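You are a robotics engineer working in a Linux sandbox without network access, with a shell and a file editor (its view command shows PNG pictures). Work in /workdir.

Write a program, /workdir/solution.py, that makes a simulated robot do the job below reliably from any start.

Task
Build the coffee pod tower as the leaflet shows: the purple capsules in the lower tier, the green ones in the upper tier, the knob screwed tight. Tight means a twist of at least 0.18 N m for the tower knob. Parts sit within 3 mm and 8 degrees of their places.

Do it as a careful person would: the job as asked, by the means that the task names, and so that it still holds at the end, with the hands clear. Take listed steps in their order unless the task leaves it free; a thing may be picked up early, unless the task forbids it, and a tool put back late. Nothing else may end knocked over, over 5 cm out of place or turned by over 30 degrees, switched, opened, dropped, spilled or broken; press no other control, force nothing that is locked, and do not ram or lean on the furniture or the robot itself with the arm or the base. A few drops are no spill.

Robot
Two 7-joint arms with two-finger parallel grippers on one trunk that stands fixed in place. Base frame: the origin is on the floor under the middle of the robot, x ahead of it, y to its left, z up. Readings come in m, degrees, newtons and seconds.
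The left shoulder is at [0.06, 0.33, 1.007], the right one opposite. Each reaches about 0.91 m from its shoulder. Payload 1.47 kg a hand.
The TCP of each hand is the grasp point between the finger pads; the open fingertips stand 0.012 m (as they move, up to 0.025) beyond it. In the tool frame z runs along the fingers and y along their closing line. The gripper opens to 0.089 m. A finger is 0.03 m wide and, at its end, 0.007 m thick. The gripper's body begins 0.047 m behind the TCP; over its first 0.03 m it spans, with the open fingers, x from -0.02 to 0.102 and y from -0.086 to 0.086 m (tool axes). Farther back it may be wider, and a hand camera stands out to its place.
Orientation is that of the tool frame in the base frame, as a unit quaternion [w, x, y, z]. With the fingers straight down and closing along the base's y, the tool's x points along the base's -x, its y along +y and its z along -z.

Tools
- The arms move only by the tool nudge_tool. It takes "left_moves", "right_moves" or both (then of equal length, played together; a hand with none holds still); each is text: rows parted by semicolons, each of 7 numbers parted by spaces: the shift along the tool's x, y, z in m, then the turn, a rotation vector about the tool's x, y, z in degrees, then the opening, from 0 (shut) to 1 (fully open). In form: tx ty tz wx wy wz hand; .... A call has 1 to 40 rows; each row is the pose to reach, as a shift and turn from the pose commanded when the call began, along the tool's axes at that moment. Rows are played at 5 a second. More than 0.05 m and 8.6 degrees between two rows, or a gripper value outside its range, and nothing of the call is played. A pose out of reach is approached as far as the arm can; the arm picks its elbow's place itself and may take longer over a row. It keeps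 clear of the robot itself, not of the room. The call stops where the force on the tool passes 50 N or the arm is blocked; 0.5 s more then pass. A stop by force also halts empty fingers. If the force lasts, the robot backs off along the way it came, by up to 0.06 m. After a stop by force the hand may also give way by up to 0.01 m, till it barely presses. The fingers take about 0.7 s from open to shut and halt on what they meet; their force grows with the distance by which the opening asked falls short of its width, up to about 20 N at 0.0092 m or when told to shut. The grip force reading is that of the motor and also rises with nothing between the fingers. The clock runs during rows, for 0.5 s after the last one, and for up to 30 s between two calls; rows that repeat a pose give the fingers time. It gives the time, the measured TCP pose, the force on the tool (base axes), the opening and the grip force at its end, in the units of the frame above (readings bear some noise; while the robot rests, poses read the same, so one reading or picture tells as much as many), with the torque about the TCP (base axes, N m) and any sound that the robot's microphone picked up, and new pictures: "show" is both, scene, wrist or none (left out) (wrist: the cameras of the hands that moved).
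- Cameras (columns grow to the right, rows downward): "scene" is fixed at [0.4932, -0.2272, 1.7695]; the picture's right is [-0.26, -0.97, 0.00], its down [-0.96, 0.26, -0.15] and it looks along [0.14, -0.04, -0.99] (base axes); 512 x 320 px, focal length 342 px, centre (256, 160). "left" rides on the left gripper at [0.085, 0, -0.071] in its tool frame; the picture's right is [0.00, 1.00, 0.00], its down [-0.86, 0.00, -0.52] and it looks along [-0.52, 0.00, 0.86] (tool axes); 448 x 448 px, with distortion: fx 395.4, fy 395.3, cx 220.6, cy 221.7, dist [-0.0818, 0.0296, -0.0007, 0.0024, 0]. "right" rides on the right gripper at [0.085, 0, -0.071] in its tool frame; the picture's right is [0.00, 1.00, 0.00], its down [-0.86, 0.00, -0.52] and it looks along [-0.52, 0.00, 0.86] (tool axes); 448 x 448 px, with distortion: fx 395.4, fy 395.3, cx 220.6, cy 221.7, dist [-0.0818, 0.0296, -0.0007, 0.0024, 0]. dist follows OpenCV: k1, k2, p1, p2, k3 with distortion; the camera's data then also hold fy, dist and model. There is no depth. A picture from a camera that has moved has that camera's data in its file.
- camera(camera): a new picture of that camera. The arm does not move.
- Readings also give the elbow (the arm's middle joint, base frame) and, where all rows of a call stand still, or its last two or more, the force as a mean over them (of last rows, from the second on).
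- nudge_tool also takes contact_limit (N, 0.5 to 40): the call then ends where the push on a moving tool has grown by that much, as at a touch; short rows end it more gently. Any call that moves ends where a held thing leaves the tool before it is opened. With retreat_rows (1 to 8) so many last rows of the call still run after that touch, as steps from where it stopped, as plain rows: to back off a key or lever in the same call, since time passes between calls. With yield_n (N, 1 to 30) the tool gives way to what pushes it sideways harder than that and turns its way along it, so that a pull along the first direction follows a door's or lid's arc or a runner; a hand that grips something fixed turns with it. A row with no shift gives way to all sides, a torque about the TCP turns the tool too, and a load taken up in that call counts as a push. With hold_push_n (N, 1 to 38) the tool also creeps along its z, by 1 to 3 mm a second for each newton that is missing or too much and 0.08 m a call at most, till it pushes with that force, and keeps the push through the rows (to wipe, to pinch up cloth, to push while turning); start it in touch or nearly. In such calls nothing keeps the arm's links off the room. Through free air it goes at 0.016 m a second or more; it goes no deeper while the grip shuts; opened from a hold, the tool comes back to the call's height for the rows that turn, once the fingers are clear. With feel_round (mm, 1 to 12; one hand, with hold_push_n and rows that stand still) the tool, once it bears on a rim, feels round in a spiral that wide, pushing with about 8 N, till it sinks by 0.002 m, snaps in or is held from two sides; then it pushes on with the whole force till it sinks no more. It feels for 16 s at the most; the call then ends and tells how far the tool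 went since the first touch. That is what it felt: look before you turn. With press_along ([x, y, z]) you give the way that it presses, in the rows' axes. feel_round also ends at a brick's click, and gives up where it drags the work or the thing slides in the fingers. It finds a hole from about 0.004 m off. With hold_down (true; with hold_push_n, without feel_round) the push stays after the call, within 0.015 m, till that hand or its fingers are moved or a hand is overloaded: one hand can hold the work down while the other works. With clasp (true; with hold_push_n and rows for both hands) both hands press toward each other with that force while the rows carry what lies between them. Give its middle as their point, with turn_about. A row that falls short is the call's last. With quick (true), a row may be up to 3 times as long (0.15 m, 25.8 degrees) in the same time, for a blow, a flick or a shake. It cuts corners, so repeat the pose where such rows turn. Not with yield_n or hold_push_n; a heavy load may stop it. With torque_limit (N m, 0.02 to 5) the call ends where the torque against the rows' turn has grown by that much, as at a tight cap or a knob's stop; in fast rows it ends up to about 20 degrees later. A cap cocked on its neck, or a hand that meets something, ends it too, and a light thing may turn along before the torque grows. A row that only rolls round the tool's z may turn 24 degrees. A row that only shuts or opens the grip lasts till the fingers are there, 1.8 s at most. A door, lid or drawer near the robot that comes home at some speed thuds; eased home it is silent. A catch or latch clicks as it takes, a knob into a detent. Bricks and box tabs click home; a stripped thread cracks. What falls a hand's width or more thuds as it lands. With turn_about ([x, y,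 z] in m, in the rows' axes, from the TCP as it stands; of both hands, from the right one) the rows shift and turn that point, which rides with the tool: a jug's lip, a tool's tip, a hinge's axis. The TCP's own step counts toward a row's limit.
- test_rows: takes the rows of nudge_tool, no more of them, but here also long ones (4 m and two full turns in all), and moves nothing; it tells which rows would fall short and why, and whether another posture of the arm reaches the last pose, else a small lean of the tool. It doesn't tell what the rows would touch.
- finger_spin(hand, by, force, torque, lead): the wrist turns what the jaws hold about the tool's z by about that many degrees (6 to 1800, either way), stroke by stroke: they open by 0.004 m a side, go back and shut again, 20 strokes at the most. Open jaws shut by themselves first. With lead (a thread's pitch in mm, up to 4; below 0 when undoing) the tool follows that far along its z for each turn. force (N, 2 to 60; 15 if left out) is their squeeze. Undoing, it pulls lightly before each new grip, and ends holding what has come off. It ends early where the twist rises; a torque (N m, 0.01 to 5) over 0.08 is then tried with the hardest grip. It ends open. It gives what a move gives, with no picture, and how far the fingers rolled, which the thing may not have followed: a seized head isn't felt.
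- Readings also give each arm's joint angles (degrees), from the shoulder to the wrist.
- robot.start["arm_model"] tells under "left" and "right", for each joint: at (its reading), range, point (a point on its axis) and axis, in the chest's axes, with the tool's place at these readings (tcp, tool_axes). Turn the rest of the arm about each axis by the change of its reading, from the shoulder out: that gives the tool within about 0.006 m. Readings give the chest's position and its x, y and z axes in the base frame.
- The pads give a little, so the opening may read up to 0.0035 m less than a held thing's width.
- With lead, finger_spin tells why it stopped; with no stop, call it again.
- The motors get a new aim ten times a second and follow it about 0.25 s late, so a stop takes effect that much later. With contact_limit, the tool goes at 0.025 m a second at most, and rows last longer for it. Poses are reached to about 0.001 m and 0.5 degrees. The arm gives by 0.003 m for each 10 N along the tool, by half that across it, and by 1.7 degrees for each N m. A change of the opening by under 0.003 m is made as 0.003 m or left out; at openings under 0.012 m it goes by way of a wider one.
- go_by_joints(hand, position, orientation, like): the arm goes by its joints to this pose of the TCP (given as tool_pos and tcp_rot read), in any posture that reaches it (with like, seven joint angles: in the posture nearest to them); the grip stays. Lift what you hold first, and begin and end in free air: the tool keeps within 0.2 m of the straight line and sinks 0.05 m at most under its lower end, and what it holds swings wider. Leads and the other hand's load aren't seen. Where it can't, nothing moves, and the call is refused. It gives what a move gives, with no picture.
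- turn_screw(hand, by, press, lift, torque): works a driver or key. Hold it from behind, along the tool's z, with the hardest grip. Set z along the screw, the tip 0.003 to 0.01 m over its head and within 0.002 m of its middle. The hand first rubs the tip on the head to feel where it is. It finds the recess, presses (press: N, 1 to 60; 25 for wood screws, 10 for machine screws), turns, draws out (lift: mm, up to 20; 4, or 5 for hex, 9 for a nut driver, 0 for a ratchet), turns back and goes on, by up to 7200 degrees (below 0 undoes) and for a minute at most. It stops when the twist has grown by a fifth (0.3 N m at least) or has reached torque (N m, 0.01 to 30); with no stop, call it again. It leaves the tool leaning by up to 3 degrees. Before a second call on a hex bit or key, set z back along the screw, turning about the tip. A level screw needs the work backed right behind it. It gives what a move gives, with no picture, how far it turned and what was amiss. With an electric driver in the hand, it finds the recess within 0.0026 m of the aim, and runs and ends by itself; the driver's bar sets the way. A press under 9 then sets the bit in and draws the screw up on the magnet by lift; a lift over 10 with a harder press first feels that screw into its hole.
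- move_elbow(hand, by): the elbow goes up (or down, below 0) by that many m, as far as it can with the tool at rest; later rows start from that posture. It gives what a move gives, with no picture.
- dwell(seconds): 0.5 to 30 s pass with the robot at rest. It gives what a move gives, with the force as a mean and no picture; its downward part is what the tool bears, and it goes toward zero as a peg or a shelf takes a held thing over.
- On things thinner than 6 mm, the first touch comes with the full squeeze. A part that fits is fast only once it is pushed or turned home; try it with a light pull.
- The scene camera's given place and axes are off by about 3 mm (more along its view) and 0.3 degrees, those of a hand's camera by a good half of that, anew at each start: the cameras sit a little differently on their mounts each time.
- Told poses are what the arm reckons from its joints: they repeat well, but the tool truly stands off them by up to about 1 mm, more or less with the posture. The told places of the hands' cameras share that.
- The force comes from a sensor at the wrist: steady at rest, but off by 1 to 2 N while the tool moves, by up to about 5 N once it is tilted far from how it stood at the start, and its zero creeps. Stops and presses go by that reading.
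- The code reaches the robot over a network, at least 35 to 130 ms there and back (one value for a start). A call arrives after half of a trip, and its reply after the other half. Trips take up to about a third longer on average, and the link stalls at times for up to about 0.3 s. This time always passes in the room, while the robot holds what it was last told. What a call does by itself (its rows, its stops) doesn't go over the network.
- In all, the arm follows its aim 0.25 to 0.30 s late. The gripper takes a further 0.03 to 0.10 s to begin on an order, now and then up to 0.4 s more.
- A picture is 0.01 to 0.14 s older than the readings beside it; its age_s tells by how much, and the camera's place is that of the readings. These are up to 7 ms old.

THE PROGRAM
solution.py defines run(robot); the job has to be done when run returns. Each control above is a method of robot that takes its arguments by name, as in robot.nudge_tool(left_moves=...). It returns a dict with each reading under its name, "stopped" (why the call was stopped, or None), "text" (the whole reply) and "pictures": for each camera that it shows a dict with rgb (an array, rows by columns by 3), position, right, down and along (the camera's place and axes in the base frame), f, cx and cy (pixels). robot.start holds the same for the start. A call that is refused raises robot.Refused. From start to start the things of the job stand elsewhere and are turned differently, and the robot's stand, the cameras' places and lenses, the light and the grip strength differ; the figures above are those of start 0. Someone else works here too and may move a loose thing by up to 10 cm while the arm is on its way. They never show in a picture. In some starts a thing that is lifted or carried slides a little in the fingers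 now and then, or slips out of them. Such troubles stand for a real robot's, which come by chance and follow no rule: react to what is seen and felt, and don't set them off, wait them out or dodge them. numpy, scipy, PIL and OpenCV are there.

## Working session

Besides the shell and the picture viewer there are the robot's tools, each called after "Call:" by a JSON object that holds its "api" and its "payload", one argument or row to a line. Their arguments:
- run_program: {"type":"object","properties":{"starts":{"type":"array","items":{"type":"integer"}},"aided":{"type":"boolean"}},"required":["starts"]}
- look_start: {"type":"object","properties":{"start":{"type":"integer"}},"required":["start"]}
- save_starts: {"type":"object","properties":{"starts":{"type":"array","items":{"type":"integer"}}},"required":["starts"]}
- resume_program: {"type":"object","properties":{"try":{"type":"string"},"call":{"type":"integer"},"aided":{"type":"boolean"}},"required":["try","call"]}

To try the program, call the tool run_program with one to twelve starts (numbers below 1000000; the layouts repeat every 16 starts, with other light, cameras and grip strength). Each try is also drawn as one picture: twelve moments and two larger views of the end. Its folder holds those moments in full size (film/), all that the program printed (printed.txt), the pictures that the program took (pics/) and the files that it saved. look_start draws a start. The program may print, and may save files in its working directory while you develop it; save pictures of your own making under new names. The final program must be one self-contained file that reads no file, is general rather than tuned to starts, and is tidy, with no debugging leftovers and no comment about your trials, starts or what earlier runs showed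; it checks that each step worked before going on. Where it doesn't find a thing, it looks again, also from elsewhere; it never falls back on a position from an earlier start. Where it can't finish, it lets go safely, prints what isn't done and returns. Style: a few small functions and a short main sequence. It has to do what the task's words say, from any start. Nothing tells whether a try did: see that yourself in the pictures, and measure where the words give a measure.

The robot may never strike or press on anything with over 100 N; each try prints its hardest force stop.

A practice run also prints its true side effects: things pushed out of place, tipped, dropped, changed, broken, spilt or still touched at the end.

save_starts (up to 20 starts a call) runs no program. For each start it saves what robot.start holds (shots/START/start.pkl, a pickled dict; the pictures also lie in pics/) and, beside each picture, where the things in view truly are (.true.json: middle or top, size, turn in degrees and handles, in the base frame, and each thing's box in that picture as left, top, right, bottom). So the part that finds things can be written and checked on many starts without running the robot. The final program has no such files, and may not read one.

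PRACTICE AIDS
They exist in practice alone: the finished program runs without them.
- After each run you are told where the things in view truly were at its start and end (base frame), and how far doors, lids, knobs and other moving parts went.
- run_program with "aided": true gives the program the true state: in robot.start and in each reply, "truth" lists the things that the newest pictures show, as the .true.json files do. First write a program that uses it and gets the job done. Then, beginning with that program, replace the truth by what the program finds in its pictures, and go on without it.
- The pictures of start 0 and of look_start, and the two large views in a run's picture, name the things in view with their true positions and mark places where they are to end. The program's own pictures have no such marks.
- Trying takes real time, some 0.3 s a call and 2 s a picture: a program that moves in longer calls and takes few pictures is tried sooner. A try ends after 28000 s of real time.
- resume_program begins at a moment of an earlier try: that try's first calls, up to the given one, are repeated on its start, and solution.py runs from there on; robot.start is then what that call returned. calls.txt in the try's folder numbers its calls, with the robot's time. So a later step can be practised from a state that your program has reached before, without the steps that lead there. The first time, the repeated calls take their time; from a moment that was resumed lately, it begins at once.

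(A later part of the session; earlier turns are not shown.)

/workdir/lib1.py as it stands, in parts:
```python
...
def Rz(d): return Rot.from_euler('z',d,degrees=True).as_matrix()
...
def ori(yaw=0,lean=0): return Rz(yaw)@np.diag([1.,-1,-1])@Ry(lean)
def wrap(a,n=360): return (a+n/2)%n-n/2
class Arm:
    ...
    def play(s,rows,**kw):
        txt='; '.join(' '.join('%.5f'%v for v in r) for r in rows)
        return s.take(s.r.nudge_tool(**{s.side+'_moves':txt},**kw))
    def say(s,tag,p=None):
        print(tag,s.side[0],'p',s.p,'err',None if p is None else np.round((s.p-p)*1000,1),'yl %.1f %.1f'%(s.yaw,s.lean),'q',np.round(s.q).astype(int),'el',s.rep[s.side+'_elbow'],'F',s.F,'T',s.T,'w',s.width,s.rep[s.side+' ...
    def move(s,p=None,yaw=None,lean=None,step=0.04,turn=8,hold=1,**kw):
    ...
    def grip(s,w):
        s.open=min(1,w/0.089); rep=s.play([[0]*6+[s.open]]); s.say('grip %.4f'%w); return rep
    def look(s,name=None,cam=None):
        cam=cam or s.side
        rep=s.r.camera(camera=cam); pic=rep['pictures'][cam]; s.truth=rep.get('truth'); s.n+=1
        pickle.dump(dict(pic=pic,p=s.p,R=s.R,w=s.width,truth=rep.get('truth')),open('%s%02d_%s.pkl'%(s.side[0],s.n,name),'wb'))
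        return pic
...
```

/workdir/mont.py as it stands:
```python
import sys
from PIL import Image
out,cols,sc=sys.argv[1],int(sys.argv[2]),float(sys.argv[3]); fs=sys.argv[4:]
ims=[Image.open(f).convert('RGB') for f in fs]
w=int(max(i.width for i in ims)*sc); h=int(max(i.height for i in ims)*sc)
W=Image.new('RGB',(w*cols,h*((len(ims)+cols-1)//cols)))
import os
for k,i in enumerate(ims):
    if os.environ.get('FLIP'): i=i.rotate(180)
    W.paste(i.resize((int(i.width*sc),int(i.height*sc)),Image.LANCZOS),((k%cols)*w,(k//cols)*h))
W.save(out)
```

View /workdir/v/a.png

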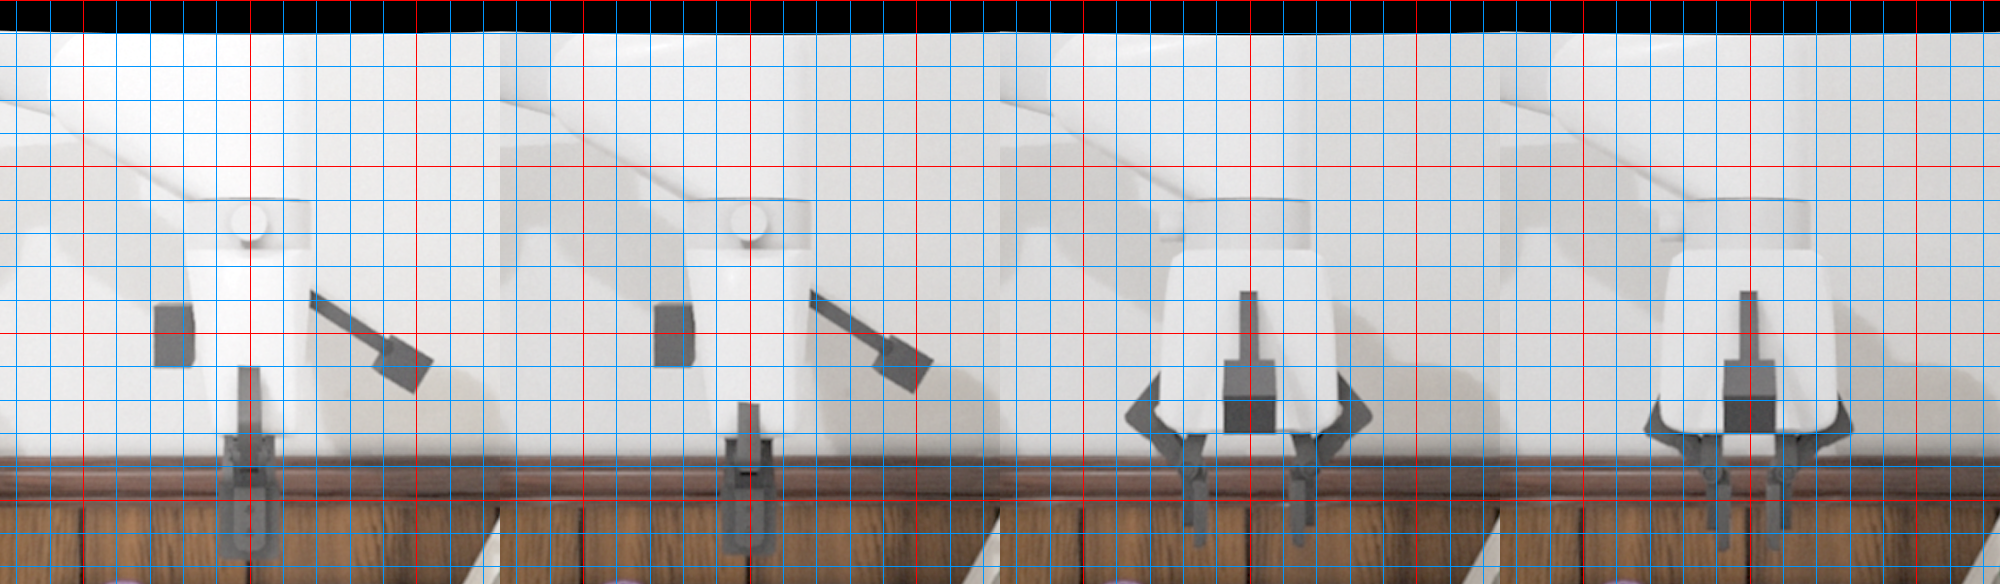

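View /workdir/v/b.png

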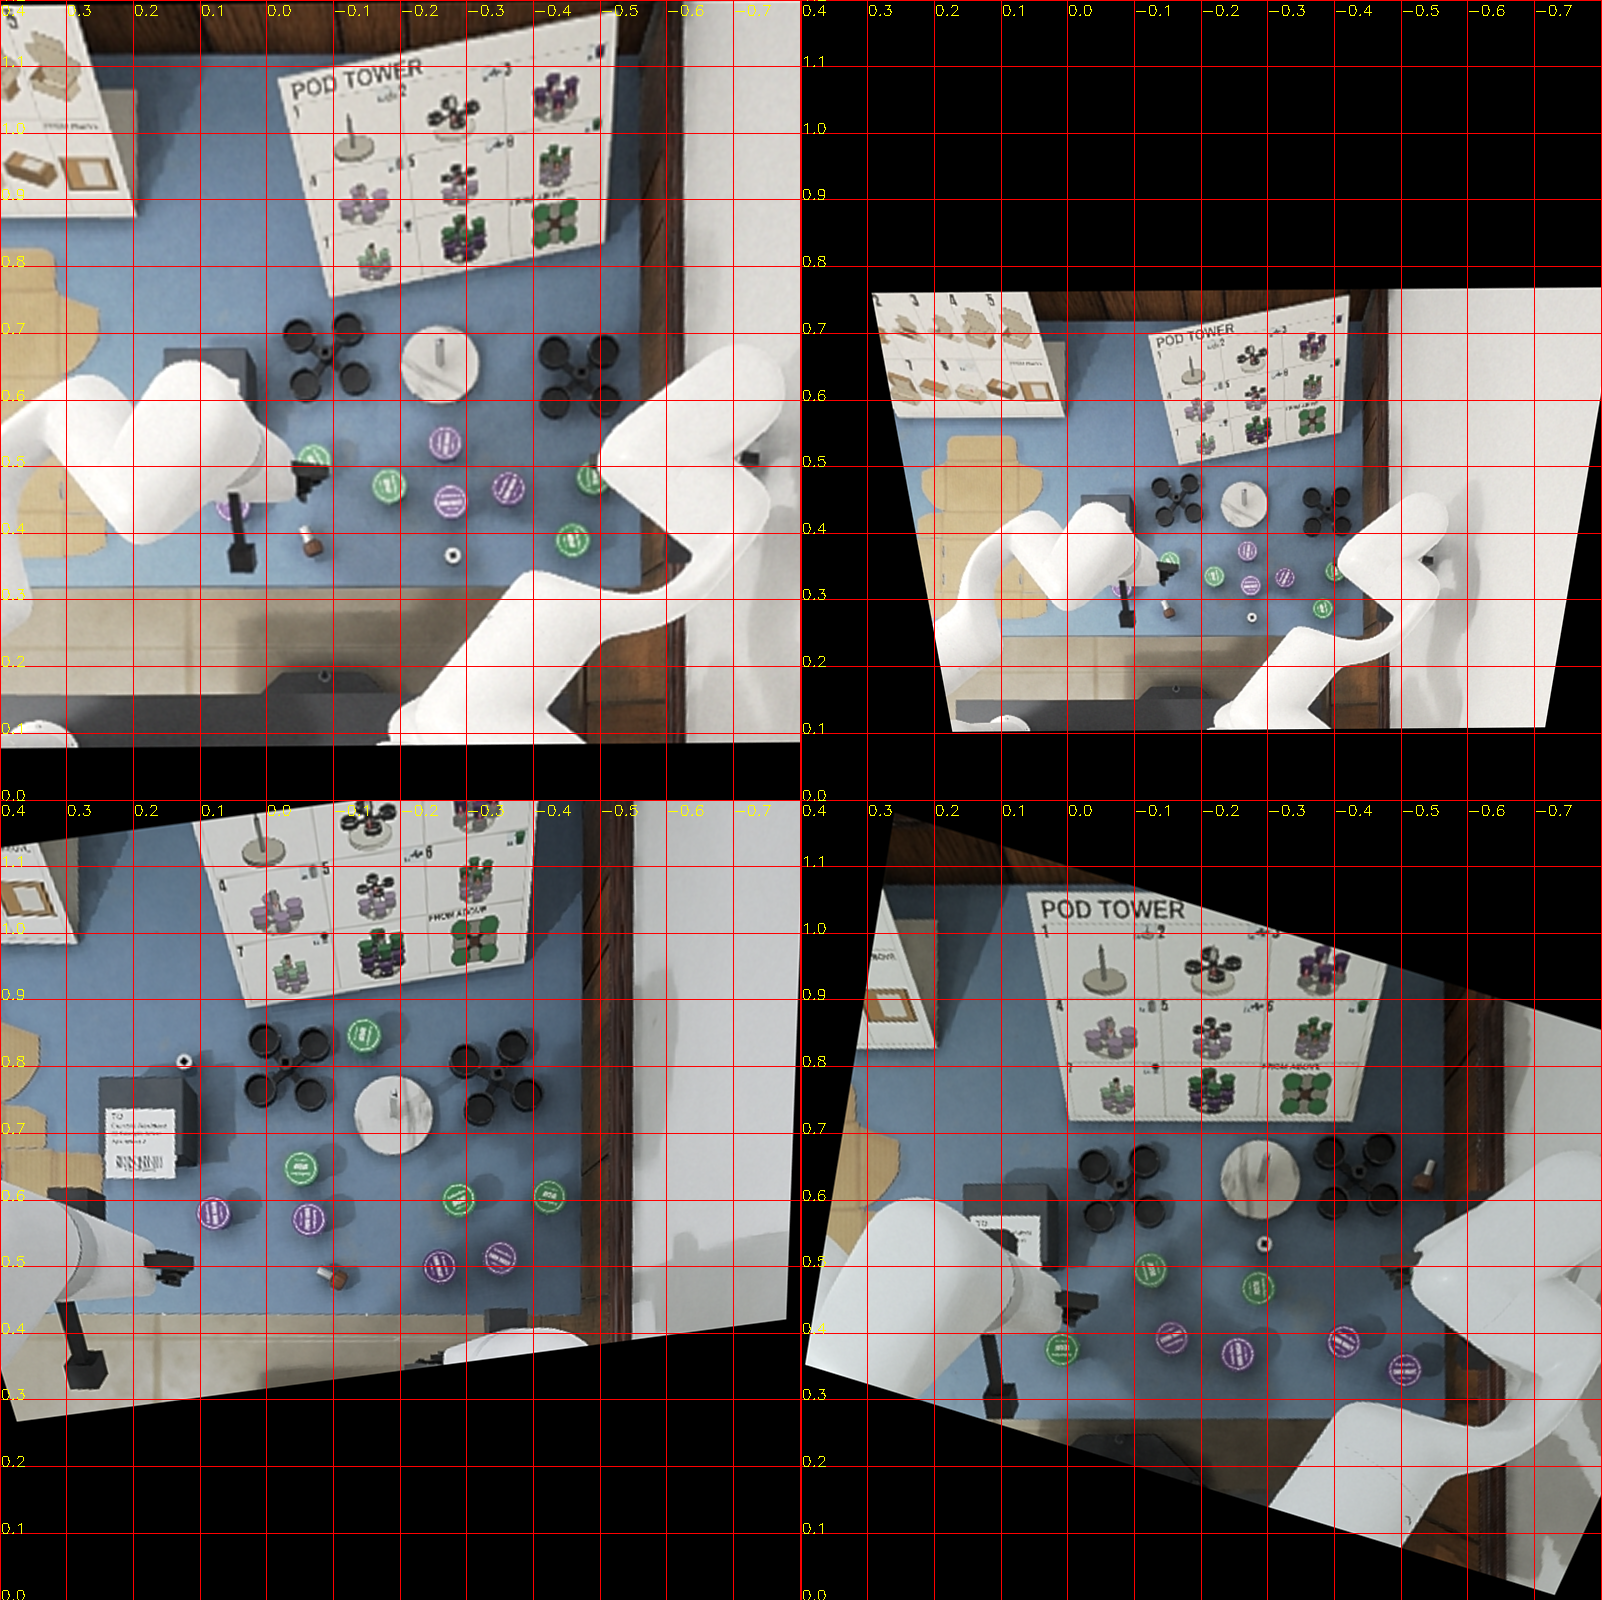

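```bash
cd /workdir; sed -i "s/if not l.startswith(('left_','right_','t:','chest'))/if not l.startswith(('left_','right_','t:','chest','right joints','left joints'))/" lib1.py
cat >> lib1.py <<'E'
def tip(w): return np.interp(w,[0.03,0.05,0.062,0.089],[0.025,0.023,0.0207,0.013])
def tcp(anchor,yaw,lean,w): return np.array(anchor)-ori(yaw,lean)[:,2]*tip(w)
UP=np.array([0,0,1.])
def show(A,name,*keys):
    A.look(name); print('   truth',[(t['name'],t['centre'],t.get('yaw'),t.get('tilt')) for t in A.truth if any(k in t['name'] for k in keys)])
def pick(A,xy,z,yaw,lean,w,hold,top=0.93):
    p=tcp([*xy,z],yaw,lean,w); A.open=(w+0.014)/0.089
    A.move([*p[:2],max(top,A.p[2])],yaw,lean); A.move(p+UP*0.05); A.move(p,yaw,lean,step=0.015); A.move(p,yaw,lean); A.grip(hold); A.move(p+UP*0.02,yaw,lean,step=0.01); A.move([*p[:2],top],yaw,lean)
E
cat > e3.py <<'E'
def run(robot):
    L=Arm(robot,'left'); A=Arm(robot,'right')
    L.move([0.45,0.33,1.05])
    A.move([0.45,-0.28,1.05]); A.move(None,0,0)
    B=np.array([0.553,-0.211]); by=92
    pick(A,[0.535,-0.052],0.759,-14-45,30,0.022,0,0.93); show(A,'held_tier','tier')
    yaw=by-90-45
    p=tcp([*B,0.857+0.019],yaw,30,0.022)
    A.move(p+UP*0.03,yaw,30); A.move(p+UP*0.005,yaw,30); A.move(p+UP*0.005,yaw,30); show(A,'over','tier','base')
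    q=tcp([*B,0.754+0.019],yaw,30,0.022)
    r=A.move(q-UP*0.004,yaw,30,step=0.004,contact_limit=3); print('left',A.p-q); show(A,'down','tier','base')
    if A.p[2]-q[2]>0.01:
        r=A.play([[0]*6+[A.open]]*5,hold_push_n=4,feel_round=2,press_along=list(A.R.T@-UP)); A.say('feel'); print('left',A.p-q); show(A,'felt','tier','base')
        r=A.move([*A.p[:2],q[2]-0.004],yaw,30,step=0.004,contact_limit=4); print('left',A.p-q); show(A,'down2','tier','base')
    A.grip(0.032); A.move(A.p+UP*0.12); show(A,'after','tier','base')
    cups=[B+Rz(by+45+90*k)[:2,0]*0.0545 for k in range(4)]
    for c,xy,hold in zip(cups,[(0.392,-0.010),(0.426,-0.312),(0.329,0.084),(0.369,-0.420)],(0.046,0.044,0.040,0.0)):
        pick(A,xy,0.770,0 if xy[1]>-0.4 else 80,0,0.05,hold,0.94); show(A,'held_cap','purple')
        yaw=wrap(np.degrees(np.arctan2(*(c-B)[::-1])),180); q=tcp([*c,0.787],yaw,0,0.05)
        A.move([*q[:2],0.94],yaw,0); A.move(q+UP*0.022,yaw,0); A.move(q+UP*0.02,yaw,0); show(A,'over_cup','purple')
        A.move(q-UP*0.006,yaw,0,step=0.003,contact_limit=2); print('left',A.p-q); A.grip(0.06); A.move([*q[:2],0.94],yaw,0); show(A,'after','purple','base')
    pick(A,[0.647,-0.120],0.760,-6,0,0.022,0,0.93); show(A,'held_sp','spacer')
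    yaw=by-90; p=tcp([*B,0.857+0.020],yaw,0,0.022); q=tcp([*B,0.784+0.020],yaw,0,0.022)
    A.move(p+UP*0.03,yaw,0); A.move(p+UP*0.005+[0.001,0,0],yaw,0); A.move(p+UP*0.005+[0.001,0,0],yaw,0); show(A,'over','spacer','base')
    r=A.move(q-UP*0.004+[0.001,0,0],yaw,0,step=0.004,contact_limit=3); print('left',A.p-q); show(A,'down','spacer','base')
    if A.p[2]-q[2]>0.01:
        r=A.play([[0]*6+[A.open]]*5,hold_push_n=4,feel_round=2,press_along=list(A.R.T@-UP)); A.say('feel'); print('left',A.p-q); show(A,'felt','spacer','base')
        r=A.move([*A.p[:2],q[2]-0.004],yaw,0,step=0.004,contact_limit=4); print('left',A.p-q); show(A,'down2','spacer','base')
    A.grip(0.030); A.move(A.p+UP*0.12); show(A,'after','spacer','base')
E
cat lib1.py e3.py > solution.py
```

```text
(no output)
```

Call:
{"api": "run_program", "payload": {
  "starts": [2],
  "aided": true
}}

```text
start 2: the program ran to its end; ended at 168 s after 110 calls; force stops 0; side effects: none; picture: runs/004_start2/film.png
truly, at the start (base frame, m): pod tower base middle [0.553, -0.211, 0.799], turned 92.0 degrees; pod tier middle [0.535, -0.052, 0.755], turned 76.0 degrees; purple coffee capsule middle [0.392, -0.01, 0.762], turned -68.0 degrees; purple coffee capsule middle [0.426, -0.312, 0.762], turned -33.0 degrees; purple coffee capsule middle [0.329, 0.084, 0.762], turned -149.0 degrees; purple coffee capsule middle [0.369, -0.42, 0.762], turned -105.0 degrees; pod tier middle [0.617, -0.4, 0.755], turned -156.0 degrees; green coffee capsule middle [0.439, -0.222, 0.762], turned 47.0 degrees; green coffee capsule middle [0.391, -0.093, 0.762], turned -110.0 degrees; green coffee capsule middle [0.663, -0.206, 0.762], turned -46.0 degrees; green coffee capsule middle [0.331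, -0.201, 0.762], turned -59.0 degrees; spacer sleeve middle [0.647, -0.12, 0.756], turned -96.0 degrees; tower knob middle [0.47, -0.445, 0.755], turned 6.0 degrees; label middle [0.51, 0.115, 0.815], turned -90.0 degrees; label feeder middle [0.546, 0.115, 0.777], turned -90.0 degrees; mailer right inner wall middle [0.453, 0.232, 0.741], turned to 0.0 degrees (shut 90.0, open 0.0)
truly, at the end (base frame, m): pod tower base middle [0.553, -0.211, 0.799], turned 92.0 degrees; pod tier middle [0.553, -0.211, 0.769], turned 91.0 degrees; purple coffee capsule middle [0.514, -0.174, 0.779], turned -111.0 degrees; purple coffee capsule middle [0.517, -0.249, 0.779], turned 13.0 degrees; purple coffee capsule middle [0.592, -0.247, 0.779], turned 168.0 degrees; purple coffee capsule middle [0.59, -0.172, 0.779], turned -138.0 degrees; pod tier middle [0.617, -0.4, 0.755], turned -156.0 degrees; green coffee capsule middle [0.439, -0.222, 0.762], turned 47.0 degrees; green coffee capsule middle [0.391, -0.093, 0.762], turned -110.0 degrees; green coffee capsule middle [0.663, -0.206, 0.762], turned -46.0 degrees; green coffee capsule middle [0.331, -0.201, 0.762], turned -59.0 degrees; spacer sleeve middle [0.553, -0.211, 0.8], turned -88.0 degrees; pod tower leaflet middle [0.842, -0.286, 0.873], turned -93.0 degrees; label middle [0.51, 0.115, 0.815], turned -90.0 degrees; mailer right inner wall middle [0.453, 0.232, 0.741], turned to 0.0 degrees (shut 90.0, open 0.0); label feeder middle [0.546, 0.115, 0.777], turned -90.0 degrees
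truly, parts that move: mailer right inner wall turns from 90 (shut) to 0 (open) degrees: 0 at the start, 0 to 0 on the way, 0 at the end
r sleeve', [0.554, -0.211, 0.878], -88.0, 1)]
move r p [ 0.5538 -0.2111  0.888 ] err [-0.2 -0.1 63. ] yl 1.9 0.2 q [-22  15  38 115 -12  53  20] el [0.1799, -0.345, 1.279] F [-0.1  0.5 -0.2] T [ 0.03 -0.01  0.  ] w 0.022 27.8 t 150.6 stopped in row 7 (right hand): the force on the tool changed by as much as was asked; the commanded pose now lies on the row's line, as far along as the tool got ["stopped in row 7 (right hand): the force on the tool changed by as much as was asked; the commanded pose now lies on the row's line, as far along as the tool got"]
left [ 0.0008 -0.0001  0.059 ]
   truth [('pod tower base', [0.553, -0.211, 0.799], 92.0, 0), ('spacer sleeve', [0.553, -0.211, 0.859], -88.0, 2)]
feel r p [ 0.5535 -0.2103  0.8292] err None yl 1.4 0.6 q [-19  21  35 119 -18  45  25] el [0.207, -0.3499, 1.2648] F [0.1 0.1 0.2] T [ 0.    0.02 -0.01] w 0.022 28.3 t 163.5 stopped in row 5 (right hand): it sank and bears again, or is held from two sides; the commanded pose is now the measured one ['the right tool went since the first touch: [-0.0003, 0.0007, -0.0332]', 'stopped in row 5 (right hand): it sank and bears again, or is held from two sides; the commanded pose is now the measured one']
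left [0.0005 0.0007 0.0002]
   truth [('pod tower base', [0.553, -0.211, 0.799], 92.0, 0), ('spacer sleeve', [0.553, -0.211, 0.8], -88.0, 1)]
move r p [ 0.5536 -0.2104  0.8291] err [ 0.1 -0.1  4.1] yl 1.7 0.7 q [-19  21  35 119 -18  44  24] el [0.207, -0.3499, 1.2648] F [-0.4 -0.3  0.5] T [ 0.04 -0.03  0.  ] w 0.022 27.8 t 164.8 stopped in row 3 (right hand): the force on the tool changed by as much as was asked; the commanded pose now lies on the row's line, as far along as the tool got ["stopped in row 3 (right hand): the force on the tool changed by as much as was asked; the commanded pose now lies on the row's line, as far along as the tool got"]
left [6.e-04 6.e-04 1.e-04]
   truth [('pod tower base', [0.553, -0.211, 0.799], 92.0, 0), ('spacer sleeve', [0.553, -0.211, 0.8], -88.0, 1)]
grip 0.0300 r p [ 0.5536 -0.2104  0.8291] err None yl 1.7 0.6 q [-19  21  35 119 -18  44  24] el [0.207, -0.3499, 1.2648] F [ 0.  -0.2 -0.3] T [0.03 0.   0.  ] w 0.0296 0.0 t 166.0  
move r p [ 0.5531 -0.2103  0.9489] err [-0.5  0.1 -0.2] yl 1.7 0.7 q [-22  10  38 111  -7  61  17] el [0.155, -0.3339, 1.289] F [ 0.   0.1 -0.3] T [-0.01  0.01 -0.02] w 0.0296 0.1 t 167.4  
   truth [('pod tower base', [0.553, -0.211, 0.799], 92.0, 0), ('spacer sleeve', [0.553, -0.211, 0.8], -88.0, 0)]
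```

```bash
cd /workdir; cat > short.sh <<'E'
#!/bin/bash
sed -e 's/: the force on the tool changed.*//' -e 's/ coffee capsule//g' -e 's/ el \[[^]]*\]//' -e 's/ T \[[^]]*\]//' -e 's/  */ /g' "$@" | cut -c1-250
E
chmod +x short.sh; ./short.sh runs/004_start2/printed.txt | grep -E "grip|left|truth|stopp|feel"; ls runs/004_start2/pics/*.png | wc -l;  python3 mont.py v/b.png 5 0.9 $(ls runs/004_start2/pics/*.png | grep -v 000_)
```

```text
grip 0.0000 r p [ 0.5293 -0.0413 0.7814] err None yl -59.1 30.0 q [-92 -52 126 105 14 48 93] F [ 0.2 -0.1 0.8] w 0.022 27.5 t 19.5 
 truth [('pod tier', [0.535, -0.052, 0.904], 76.0, 0), ('pod tier', [0.617, -0.4, 0.755], -156.0, 0)]
 truth [('pod tower base', [0.553, -0.211, 0.799], 92.0, 0), ('pod tier', [0.553, -0.211, 0.877], 92.0, 0), ('pod tier', [0.617, -0.4, 0.755], -156.0, 0)]
move r p [ 0.5435 -0.2025 0.8835] err [-0.4 -0. 92.8] yl -43.1 30.1 q [-82 -24 103 132 -8 31 74] F [-0.6 0.6 -0.5] w 0.022 27.8 t 28.7 stopped in row 7 (right hand)
left [-3.58078730e-04 -2.49795008e-05 8.88493649e-02]
 truth [('pod tower base', [0.553, -0.211, 0.799], 92.0, 0), ('pod tier', [0.553, -0.211, 0.857], 92.0, 0), ('pod tier', [0.617, -0.4, 0.755], -156.0, 0)]
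feel r p [ 0.5436 -0.2024 0.804 ] err None yl -43.0 30.1 q [-96 -33 119 134 -1 19 74] F [ 0. 0.3 -0.8] w 0.022 27.9 t 41.5 
left [-2.58078730e-04 7.50204992e-05 9.34936491e-03]
 truth [('pod tower base', [0.553, -0.211, 0.799], 92.0, 0), ('pod tier', [0.553, -0.211, 0.778], 92.0, 0), ('pod tier', [0.617, -0.4, 0.755], -156.0, 0)]
move r p [ 0.5435 -0.2024 0.7953] err [-0.1 0. 4.6] yl -43.0 30.1 q [-98 -34 121 134 0 18 74] F [-0.5 0.3 0.4] w 0.022 27.9 t 43.2 stopped in row 5 (right hand)
left [-3.58078730e-04 7.50204992e-05 6.49364905e-04]
 truth [('pod tower base', [0.553, -0.211, 0.799], 92.0, 0), ('pod tier', [0.553, -0.211, 0.769], 92.0, 0), ('pod tier', [0.617, -0.4, 0.755], -156.0, 0)]
grip 0.0320 r p [ 0.5436 -0.2024 0.7952] err None yl -43.0 30.1 q [-98 -34 121 134 0 18 74] F [-0.1 0. 0. ] w 0.0319 0.1 t 44.4 
 truth [('pod tower base', [0.553, -0.211, 0.799], 92.0, 0), ('pod tier', [0.553, -0.211, 0.769], 92.0, 0), ('pod tier', [0.617, -0.4, 0.755], -156.0, 0)]
grip 0.0460 r p [ 0.3918 -0.0093 0.7937] err None yl 0.3 -0.0 q [-10 26 54 128 -32 41 67] F [-0.4 -0.3 2.3] w 0.0499 13.4 t 53.9 
 truth [('purple', [0.392, -0.011, 0.909], -68.0, 0), ('purple', [0.426, -0.312, 0.762], -33.0, 0), ('purple', [0.329, 0.084, 0.762], -149.0, 0), ('purple', [0.369, -0.42, 0.762], -105.0, 0)]
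 truth [('purple', [0.513, -0.174, 0.798], -111.0, 0), ('purple', [0.426, -0.312, 0.762], -33.0, 0), ('purple', [0.329, 0.084, 0.762], -149.0, 0), ('purple', [0.369, -0.42, 0.762], -105.0, 0)]
move r p [ 0.5133 -0.1741 0.8107] err [ 0.2 -0.3 6.7] yl -42.8 0.0 q [-32 24 52 125 -28 43 82] F [0.2 0. 0.7] w 0.0499 13.3 t 64.1 stopped in row 8 (right hand)
left [ 0.00015878 -0.00026891 0.0007 ]
grip 0.0600 r p [ 0.5133 -0.1741 0.8107] err None yl -42.8 0.0 q [-32 24 52 125 -28 43 82] F [ 0. 0. -0.1] w 0.06 0.1 t 65.2 
 truth [('pod tower base', [0.553, -0.211, 0.799], 92.0, 0), ('purple', [0.513, -0.174, 0.779], -111.0, 0), ('purple', [0.426, -0.312, 0.762], -33.0, 0), ('purple', [0.329, 0.084, 0.762], -149.0, 0), ('purple', [0.369, -0.42, 0.762], -105.0, 0)]
grip 0.0440 r p [ 0.4261 -0.3118 0.7935] err None yl -0.2 0.2 q [-44 0 47 150 0 29 3] F [-0.1 -0.1 0.2] w 0.0493 16.5 t 74.8 
 truth [('purple', [0.513, -0.174, 0.779], -111.0, 0), ('purple', [0.425, -0.313, 0.909], -33.0, 1), ('purple', [0.329, 0.084, 0.762], -149.0, 0), ('purple', [0.369, -0.42, 0.762], -105.0, 0)]
 truth [('purple', [0.513, -0.174, 0.779], -111.0, 0), ('purple', [0.516, -0.252, 0.8], 14.0, 1), ('purple', [0.329, 0.084, 0.762], -149.0, 0), ('purple', [0.369, -0.42, 0.762], -105.0, 0)]
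move r p [ 0.5163 -0.2501 0.8154] err [ 0.5 0.8 11.4] yl 47.0 -0.1 q [-34 17 44 128 -18 40 -24] F [ 0. 0.8 -0.1] w 0.0493 16.5 t 84.7 stopped in row 8 (right hand)
left [0.00046891 0.00075878 0.0054 ]
grip 0.0600 r p [ 0.5162 -0.2504 0.8151] err None yl 47.0 -0.1 q [-34 17 44 129 -18 40 -24] F [0. 0.3 0. ] w 0.0603 0.1 t 85.8 
 truth [('pod tower base', [0.553, -0.211, 0.799], 92.0, 0), ('purple', [0.513, -0.174, 0.779], -111.0, 0), ('purple', [0.517, -0.249, 0.779], 14.0, 0), ('purple', [0.329, 0.084, 0.762], -149.0, 0), ('purple', [0.369, -0.42, 0.762], -105.0, 0)]
grip 0.0400 r p [0.3289 0.085 0.7938] err None yl -0.0 0.1 q [ 8 31 51 121 -35 45 82] F [0.5 0.2 2.7] w 0.0496 27.8 t 96.2 
 truth [('purple', [0.513, -0.174, 0.779], -111.0, 0), ('purple', [0.517, -0.249, 0.779], 14.0, 0), ('purple', [0.328, 0.083, 0.909], -149.0, 1), ('purple', [0.369, -0.42, 0.762], -105.0, 0)]
 truth [('purple', [0.513, -0.174, 0.779], -111.0, 0), ('purple', [0.517, -0.249, 0.779], 14.0, 0), ('purple', [0.592, -0.247, 0.8], 168.0, 1), ('purple', [0.369, -0.42, 0.762], -105.0, 0)]
move r p [ 0.5924 -0.2483 0.8106] err [-0.5 -0.1 6.6] yl -42.9 0.4 q [-29 32 41 110 -28 48 71] F [-0.3 0.4 0.5] w 0.0496 27.8 t 107.3 stopped in row 9 (right hand)
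left [-0.00045878 -0.00013109 0.0006 ]
grip 0.0600 r p [ 0.5923 -0.2483 0.8106] err None yl -42.9 0.4 q [-29 32 41 110 -28 48 71] F [0. 0.2 0. ] w 0.06 0.0 t 108.4 
 truth [('pod tower base', [0.553, -0.211, 0.799], 92.0, 0), ('purple', [0.514, -0.174, 0.779], -111.0, 0), ('purple', [0.517, -0.249, 0.779], 13.0, 0), ('purple', [0.592, -0.248, 0.779], 169.0, 0), ('purple', [0.369, -0.42, 0.762], -105.0, 0)]
grip 0.0000 r p [ 0.3689 -0.4205 0.7935] err None yl 80.0 -0.1 q [ -42 -8 27 159 7 29 -102] F [0.6 0.1 2.5] w 0.0499 28.0 t 120.2 
 truth [('purple', [0.514, -0.174, 0.779], -111.0, 0), ('purple', [0.517, -0.249, 0.779], 13.0, 0), ('purple', [0.592, -0.248, 0.779], 169.0, 0), ('purple', [0.369, -0.42, 0.909], -105.0, 0)]
 truth [('purple', [0.514, -0.174, 0.779], -111.0, 0), ('purple', [0.517, -0.249, 0.779], 13.0, 0), ('purple', [0.592, -0.248, 0.779], 169.0, 0), ('purple', [0.59, -0.171, 0.799], -138.0, 0)]
move r p [ 0.5899 -0.1713 0.8106] err [-0.3 -0.2 6.6] yl 46.9 -0.2 q [-19 34 41 106 -29 50 -11] F [-0.5 -0.1 0.3] w 0.0499 27.3 t 130.9 stopped in row 9 (right hand)
left [-0.00026891 -0.00015878 0.0006 ]
grip 0.0600 r p [ 0.5899 -0.1713 0.8106] err None yl 46.9 -0.2 q [-19 34 41 106 -29 50 -11] F [0. 0.2 0. ] w 0.0597 0.2 t 132.0 
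 truth [('pod tower base', [0.553, -0.211, 0.799], 92.0, 0), ('purple', [0.514, -0.173, 0.779], -111.0, 0), ('purple', [0.517, -0.249, 0.779], 13.0, 0), ('purple', [0.592, -0.247, 0.779], 168.0, 0), ('purple', [0.59, -0.172, 0.779], -138.0, 0)]
grip 0.0000 r p [ 0.647 -0.1203 0.785 ] err None yl -6.0 0.4 q [ -3 46 30 87 -27 54 41] F [-0.1 0. -0.2] w 0.022 27.9 t 141.4 
 truth [('spacer sleeve', [0.647, -0.12, 0.902], -96.0, 0)]
 truth [('pod tower base', [0.553, -0.211, 0.799], 92.0, 0), ('spacer sleeve', [0.554, -0.211, 0.878], -88.0, 1)]
move r p [ 0.5538 -0.2111 0.888 ] err [-0.2 -0.1 63. ] yl 1.9 0.2 q [-22 15 38 115 -12 53 20] F [-0.1 0.5 -0.2] w 0.022 27.8 t 150.6 stopped in row 7 (right hand)
left [ 0.0008 -0.0001 0.059 ]
 truth [('pod tower base', [0.553, -0.211, 0.799], 92.0, 0), ('spacer sleeve', [0.553, -0.211, 0.859], -88.0, 2)]
feel r p [ 0.5535 -0.2103 0.8292] err None yl 1.4 0.6 q [-19 21 35 119 -18 45 25] F [0.1 0.1 0.2] w 0.022 28.3 t 163.5 stopped in row 5 (right hand): it sank and bears again, or is held from two sides; the commanded pose is now the measured one ['the
left [0.0005 0.0007 0.0002]
 truth [('pod tower base', [0.553, -0.211, 0.799], 92.0, 0), ('spacer sleeve', [0.553, -0.211, 0.8], -88.0, 1)]
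move r p [ 0.5536 -0.2104 0.8291] err [ 0.1 -0.1 4.1] yl 1.7 0.7 q [-19 21 35 119 -18 44 24] F [-0.4 -0.3 0.5] w 0.022 27.8 t 164.8 stopped in row 3 (right hand)
left [6.e-04 6.e-04 1.e-04]
 truth [('pod tower base', [0.553, -0.211, 0.799], 92.0, 0), ('spacer sleeve', [0.553, -0.211, 0.8], -88.0, 1)]
grip 0.0300 r p [ 0.5536 -0.2104 0.8291] err None yl 1.7 0.6 q [-19 21 35 119 -18 44 24] F [ 0. -0.2 -0.3] w 0.0296 0.0 t 166.0 
 truth [('pod tower base', [0.553, -0.211, 0.799], 92.0, 0), ('spacer sleeve', [0.553, -0.211, 0.8], -88.0, 0)]
27
```

View /workdir/v/b.png

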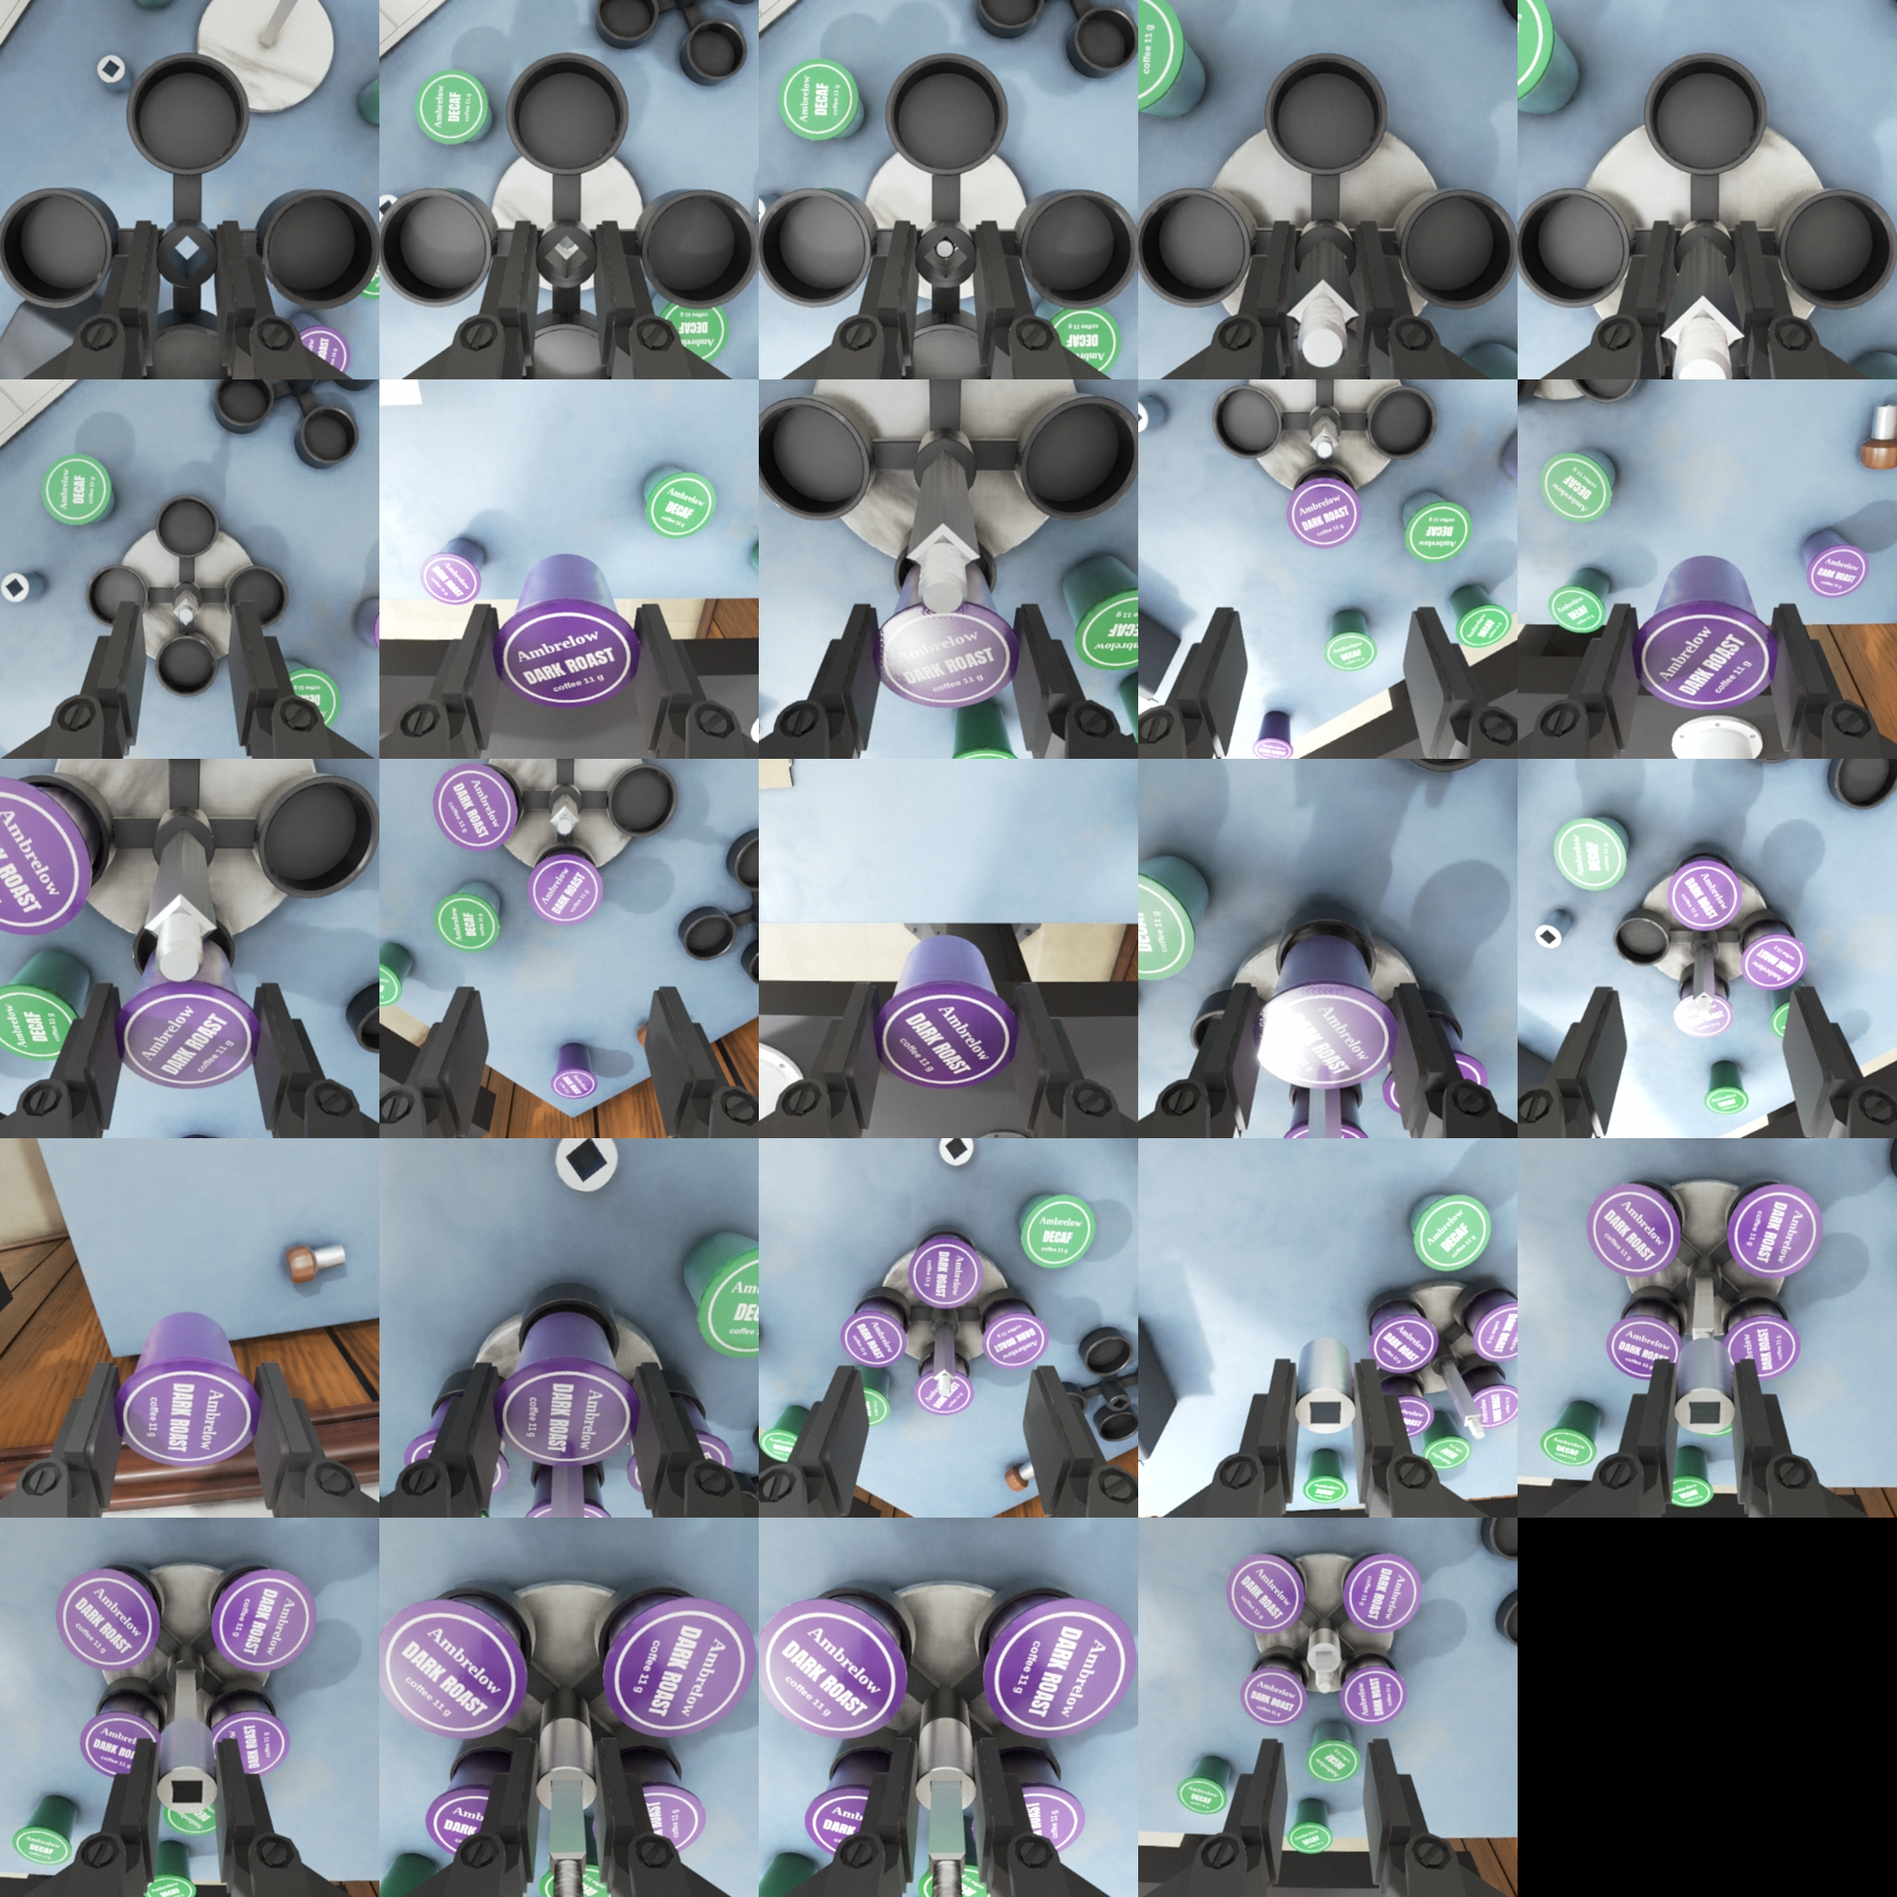

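```bash
cd /workdir; grep "^move r" runs/004_start2/printed.txt | sed -e 's/ err.*yl/ yl/' -e 's/ F .*//' | awk 'NR%4==0' | head -30
cat > e4.py <<'E'
def run(robot):
    L=Arm(robot,'left'); A=Arm(robot,'right')
    B=np.array([0.553,-0.211]); by=92
    pick(A,[0.617,-0.400],0.759,-21,10,0.022,0,0.95); show(A,'held_tier','tier')
    yaw=by-90-45
    p=tcp([*B,0.857+0.019],yaw,10,0.022)
    A.move(p+UP*0.05,yaw,10); A.move(p+UP*0.005,yaw,10); A.move(p+UP*0.005,yaw,10); show(A,'over','tier','base')
    q=tcp([*B,0.816+0.019],yaw,10,0.022)
    r=A.move(q-UP*0.004,yaw,10,step=0.004,contact_limit=3); print('left',A.p-q)
    if A.p[2]-q[2]>0.01:
        r=A.play([[0]*6+[A.open]]*5,hold_push_n=4,feel_round=2,press_along=list(A.R.T@-UP)); A.say('feel'); print('left',A.p-q)
    A.grip(0.032); A.move(A.p+UP*0.12); show(A,'after','tier','base')
    cups=[B+Rz(by+45+90*k)[:2,0]*0.0545 for k in range(4)]
    for c,xy,hold in zip(cups,[(0.439,-0.222),(0.391,-0.093),(0.663,-0.206),(0.331,-0.201)],(0.044,0.044,0.044,0.044)):
        pick(A,xy,0.770,0,0,0.05,hold,0.94)
        yaw=wrap(np.degrees(np.arctan2(*(c-B)[::-1])),180); q=tcp([*c,0.787+0.062],yaw,0,0.05)
        A.move([*q[:2],0.94],yaw,0); A.move(q+UP*0.022,yaw,0); A.move(q+UP*0.02,yaw,0)
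        A.move(q-UP*0.006,yaw,0,step=0.003,contact_limit=2); print('left',A.p-q); A.grip(0.06); A.move([*q[:2],0.96],yaw,0)
    show(A,'after','green','base')
    A.move([0.45,-0.33,0.96],96,0)
    pick(A,[0.47,-0.445],0.749,96,-18,0.043,0,0.86); show(A,'knob_ends','knob')
    q=tcp([0.42,-0.3,0.749],150,-18,0.043); q=tcp([0.42,-0.3,0.749],0,-18,0.043)
    A.move(q+UP*0.05,0,-18); A.move(q+UP*0.005,0,-18); A.move(q-UP*0.004,0,-18,step=0.003,contact_limit=2); A.grip(0.057); A.move(q+UP*0.08,0,0); show(A,'knob_laid','knob')
E
cat lib1.py e4.py > solution.py; tail -2 runs/004_start2/calls.txt
```

```text
move r p [ 0.5293 -0.0406  0.8304] yl -59.1 30.0 q [-90 -47 121 104  12  53  92] el [0.103, -0.096, 1.186]
move r p [ 0.5281 -0.0417  0.93  ] yl -58.9 29.9 q [-85 -39 114 100   6  63  91] el [0.091, -0.126, 1.2219]
move r p [ 0.5435 -0.2025  0.8835] yl -43.1 30.1 q [-82 -24 103 132  -8  31  74] el [0.0929, -0.194, 1.2701]
move r p [ 0.3921 -0.0097  0.8431] yl -0.1 -0.1 q [-16  18  62 128 -22  46  60] el [0.183, -0.318, 1.2781]
move r p [ 0.3916 -0.0103  0.9407] yl -0.1 0.0 q [-32   0  75 122   0  59  44] el [0.0961, -0.2929, 1.2997]
move r p [ 0.5133 -0.1741  0.8107] yl -42.8 0.0 q [-32  24  52 125 -28  43  82] el [0.2101, -0.374, 1.2609]
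move r p [ 0.4258 -0.3122  0.7929] yl 0.2 -0.3 q [-44   1  47 150  -1  30   4] el [0.115, -0.3299, 1.2999]
move r p [ 0.5169 -0.2502  0.9398] yl 46.7 0.2 q [-36   1  46 121   0  58 -36] el [0.114, -0.323, 1.2999]
move r p [ 0.5158 -0.2512  0.9404] yl 47.1 0.0 q [-38   0  48 121   0  58 -37] el [0.1131, -0.3222, 1.3001]
move r p [0.3297 0.085  0.7935] yl -0.0 0.1 q [  8  31  51 121 -35  45  82] el [0.233, -0.2651, 1.241]
move r p [ 0.5929 -0.248   0.8318] yl -42.9 -0.0 q [-30  30  44 110 -26  50  69] el [0.233, -0.389, 1.242]
move r p [ 0.3695 -0.4196  0.9403] yl 80.0 0.1 q [ -41  -30   23  147   13   61 -107] el [-0.0061, -0.245, 1.2851]
move r p [ 0.3687 -0.4197  0.8121] yl 80.0 -0.2 q [ -41  -12   26  158    9   34 -103] el [0.0631, -0.3021, 1.3029]
move r p [ 0.5898 -0.1708  0.8299] yl 46.9 0.0 q [-21  33  43 106 -27  52 -12] el [0.2512, -0.3641, 1.233]
move r p [ 0.6469 -0.12    0.8348] yl -6.0 -0.2 q [ -3  42  31  85 -24  60  39] el [0.29, -0.3162, 1.1949]
move r p [ 0.6471 -0.1201  0.9308] yl -6.0 0.0 q [ -4  36  33  78 -20  71  37] el [0.269, -0.3142, 1.2179]
move r p [ 0.5538 -0.2111  0.888 ] yl 1.9 0.2 q [-22  15  38 115 -12  53  20] el [0.1799, -0.345, 1.279]
109 167.4 s nudge_tool
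110 167.6 s camera
```

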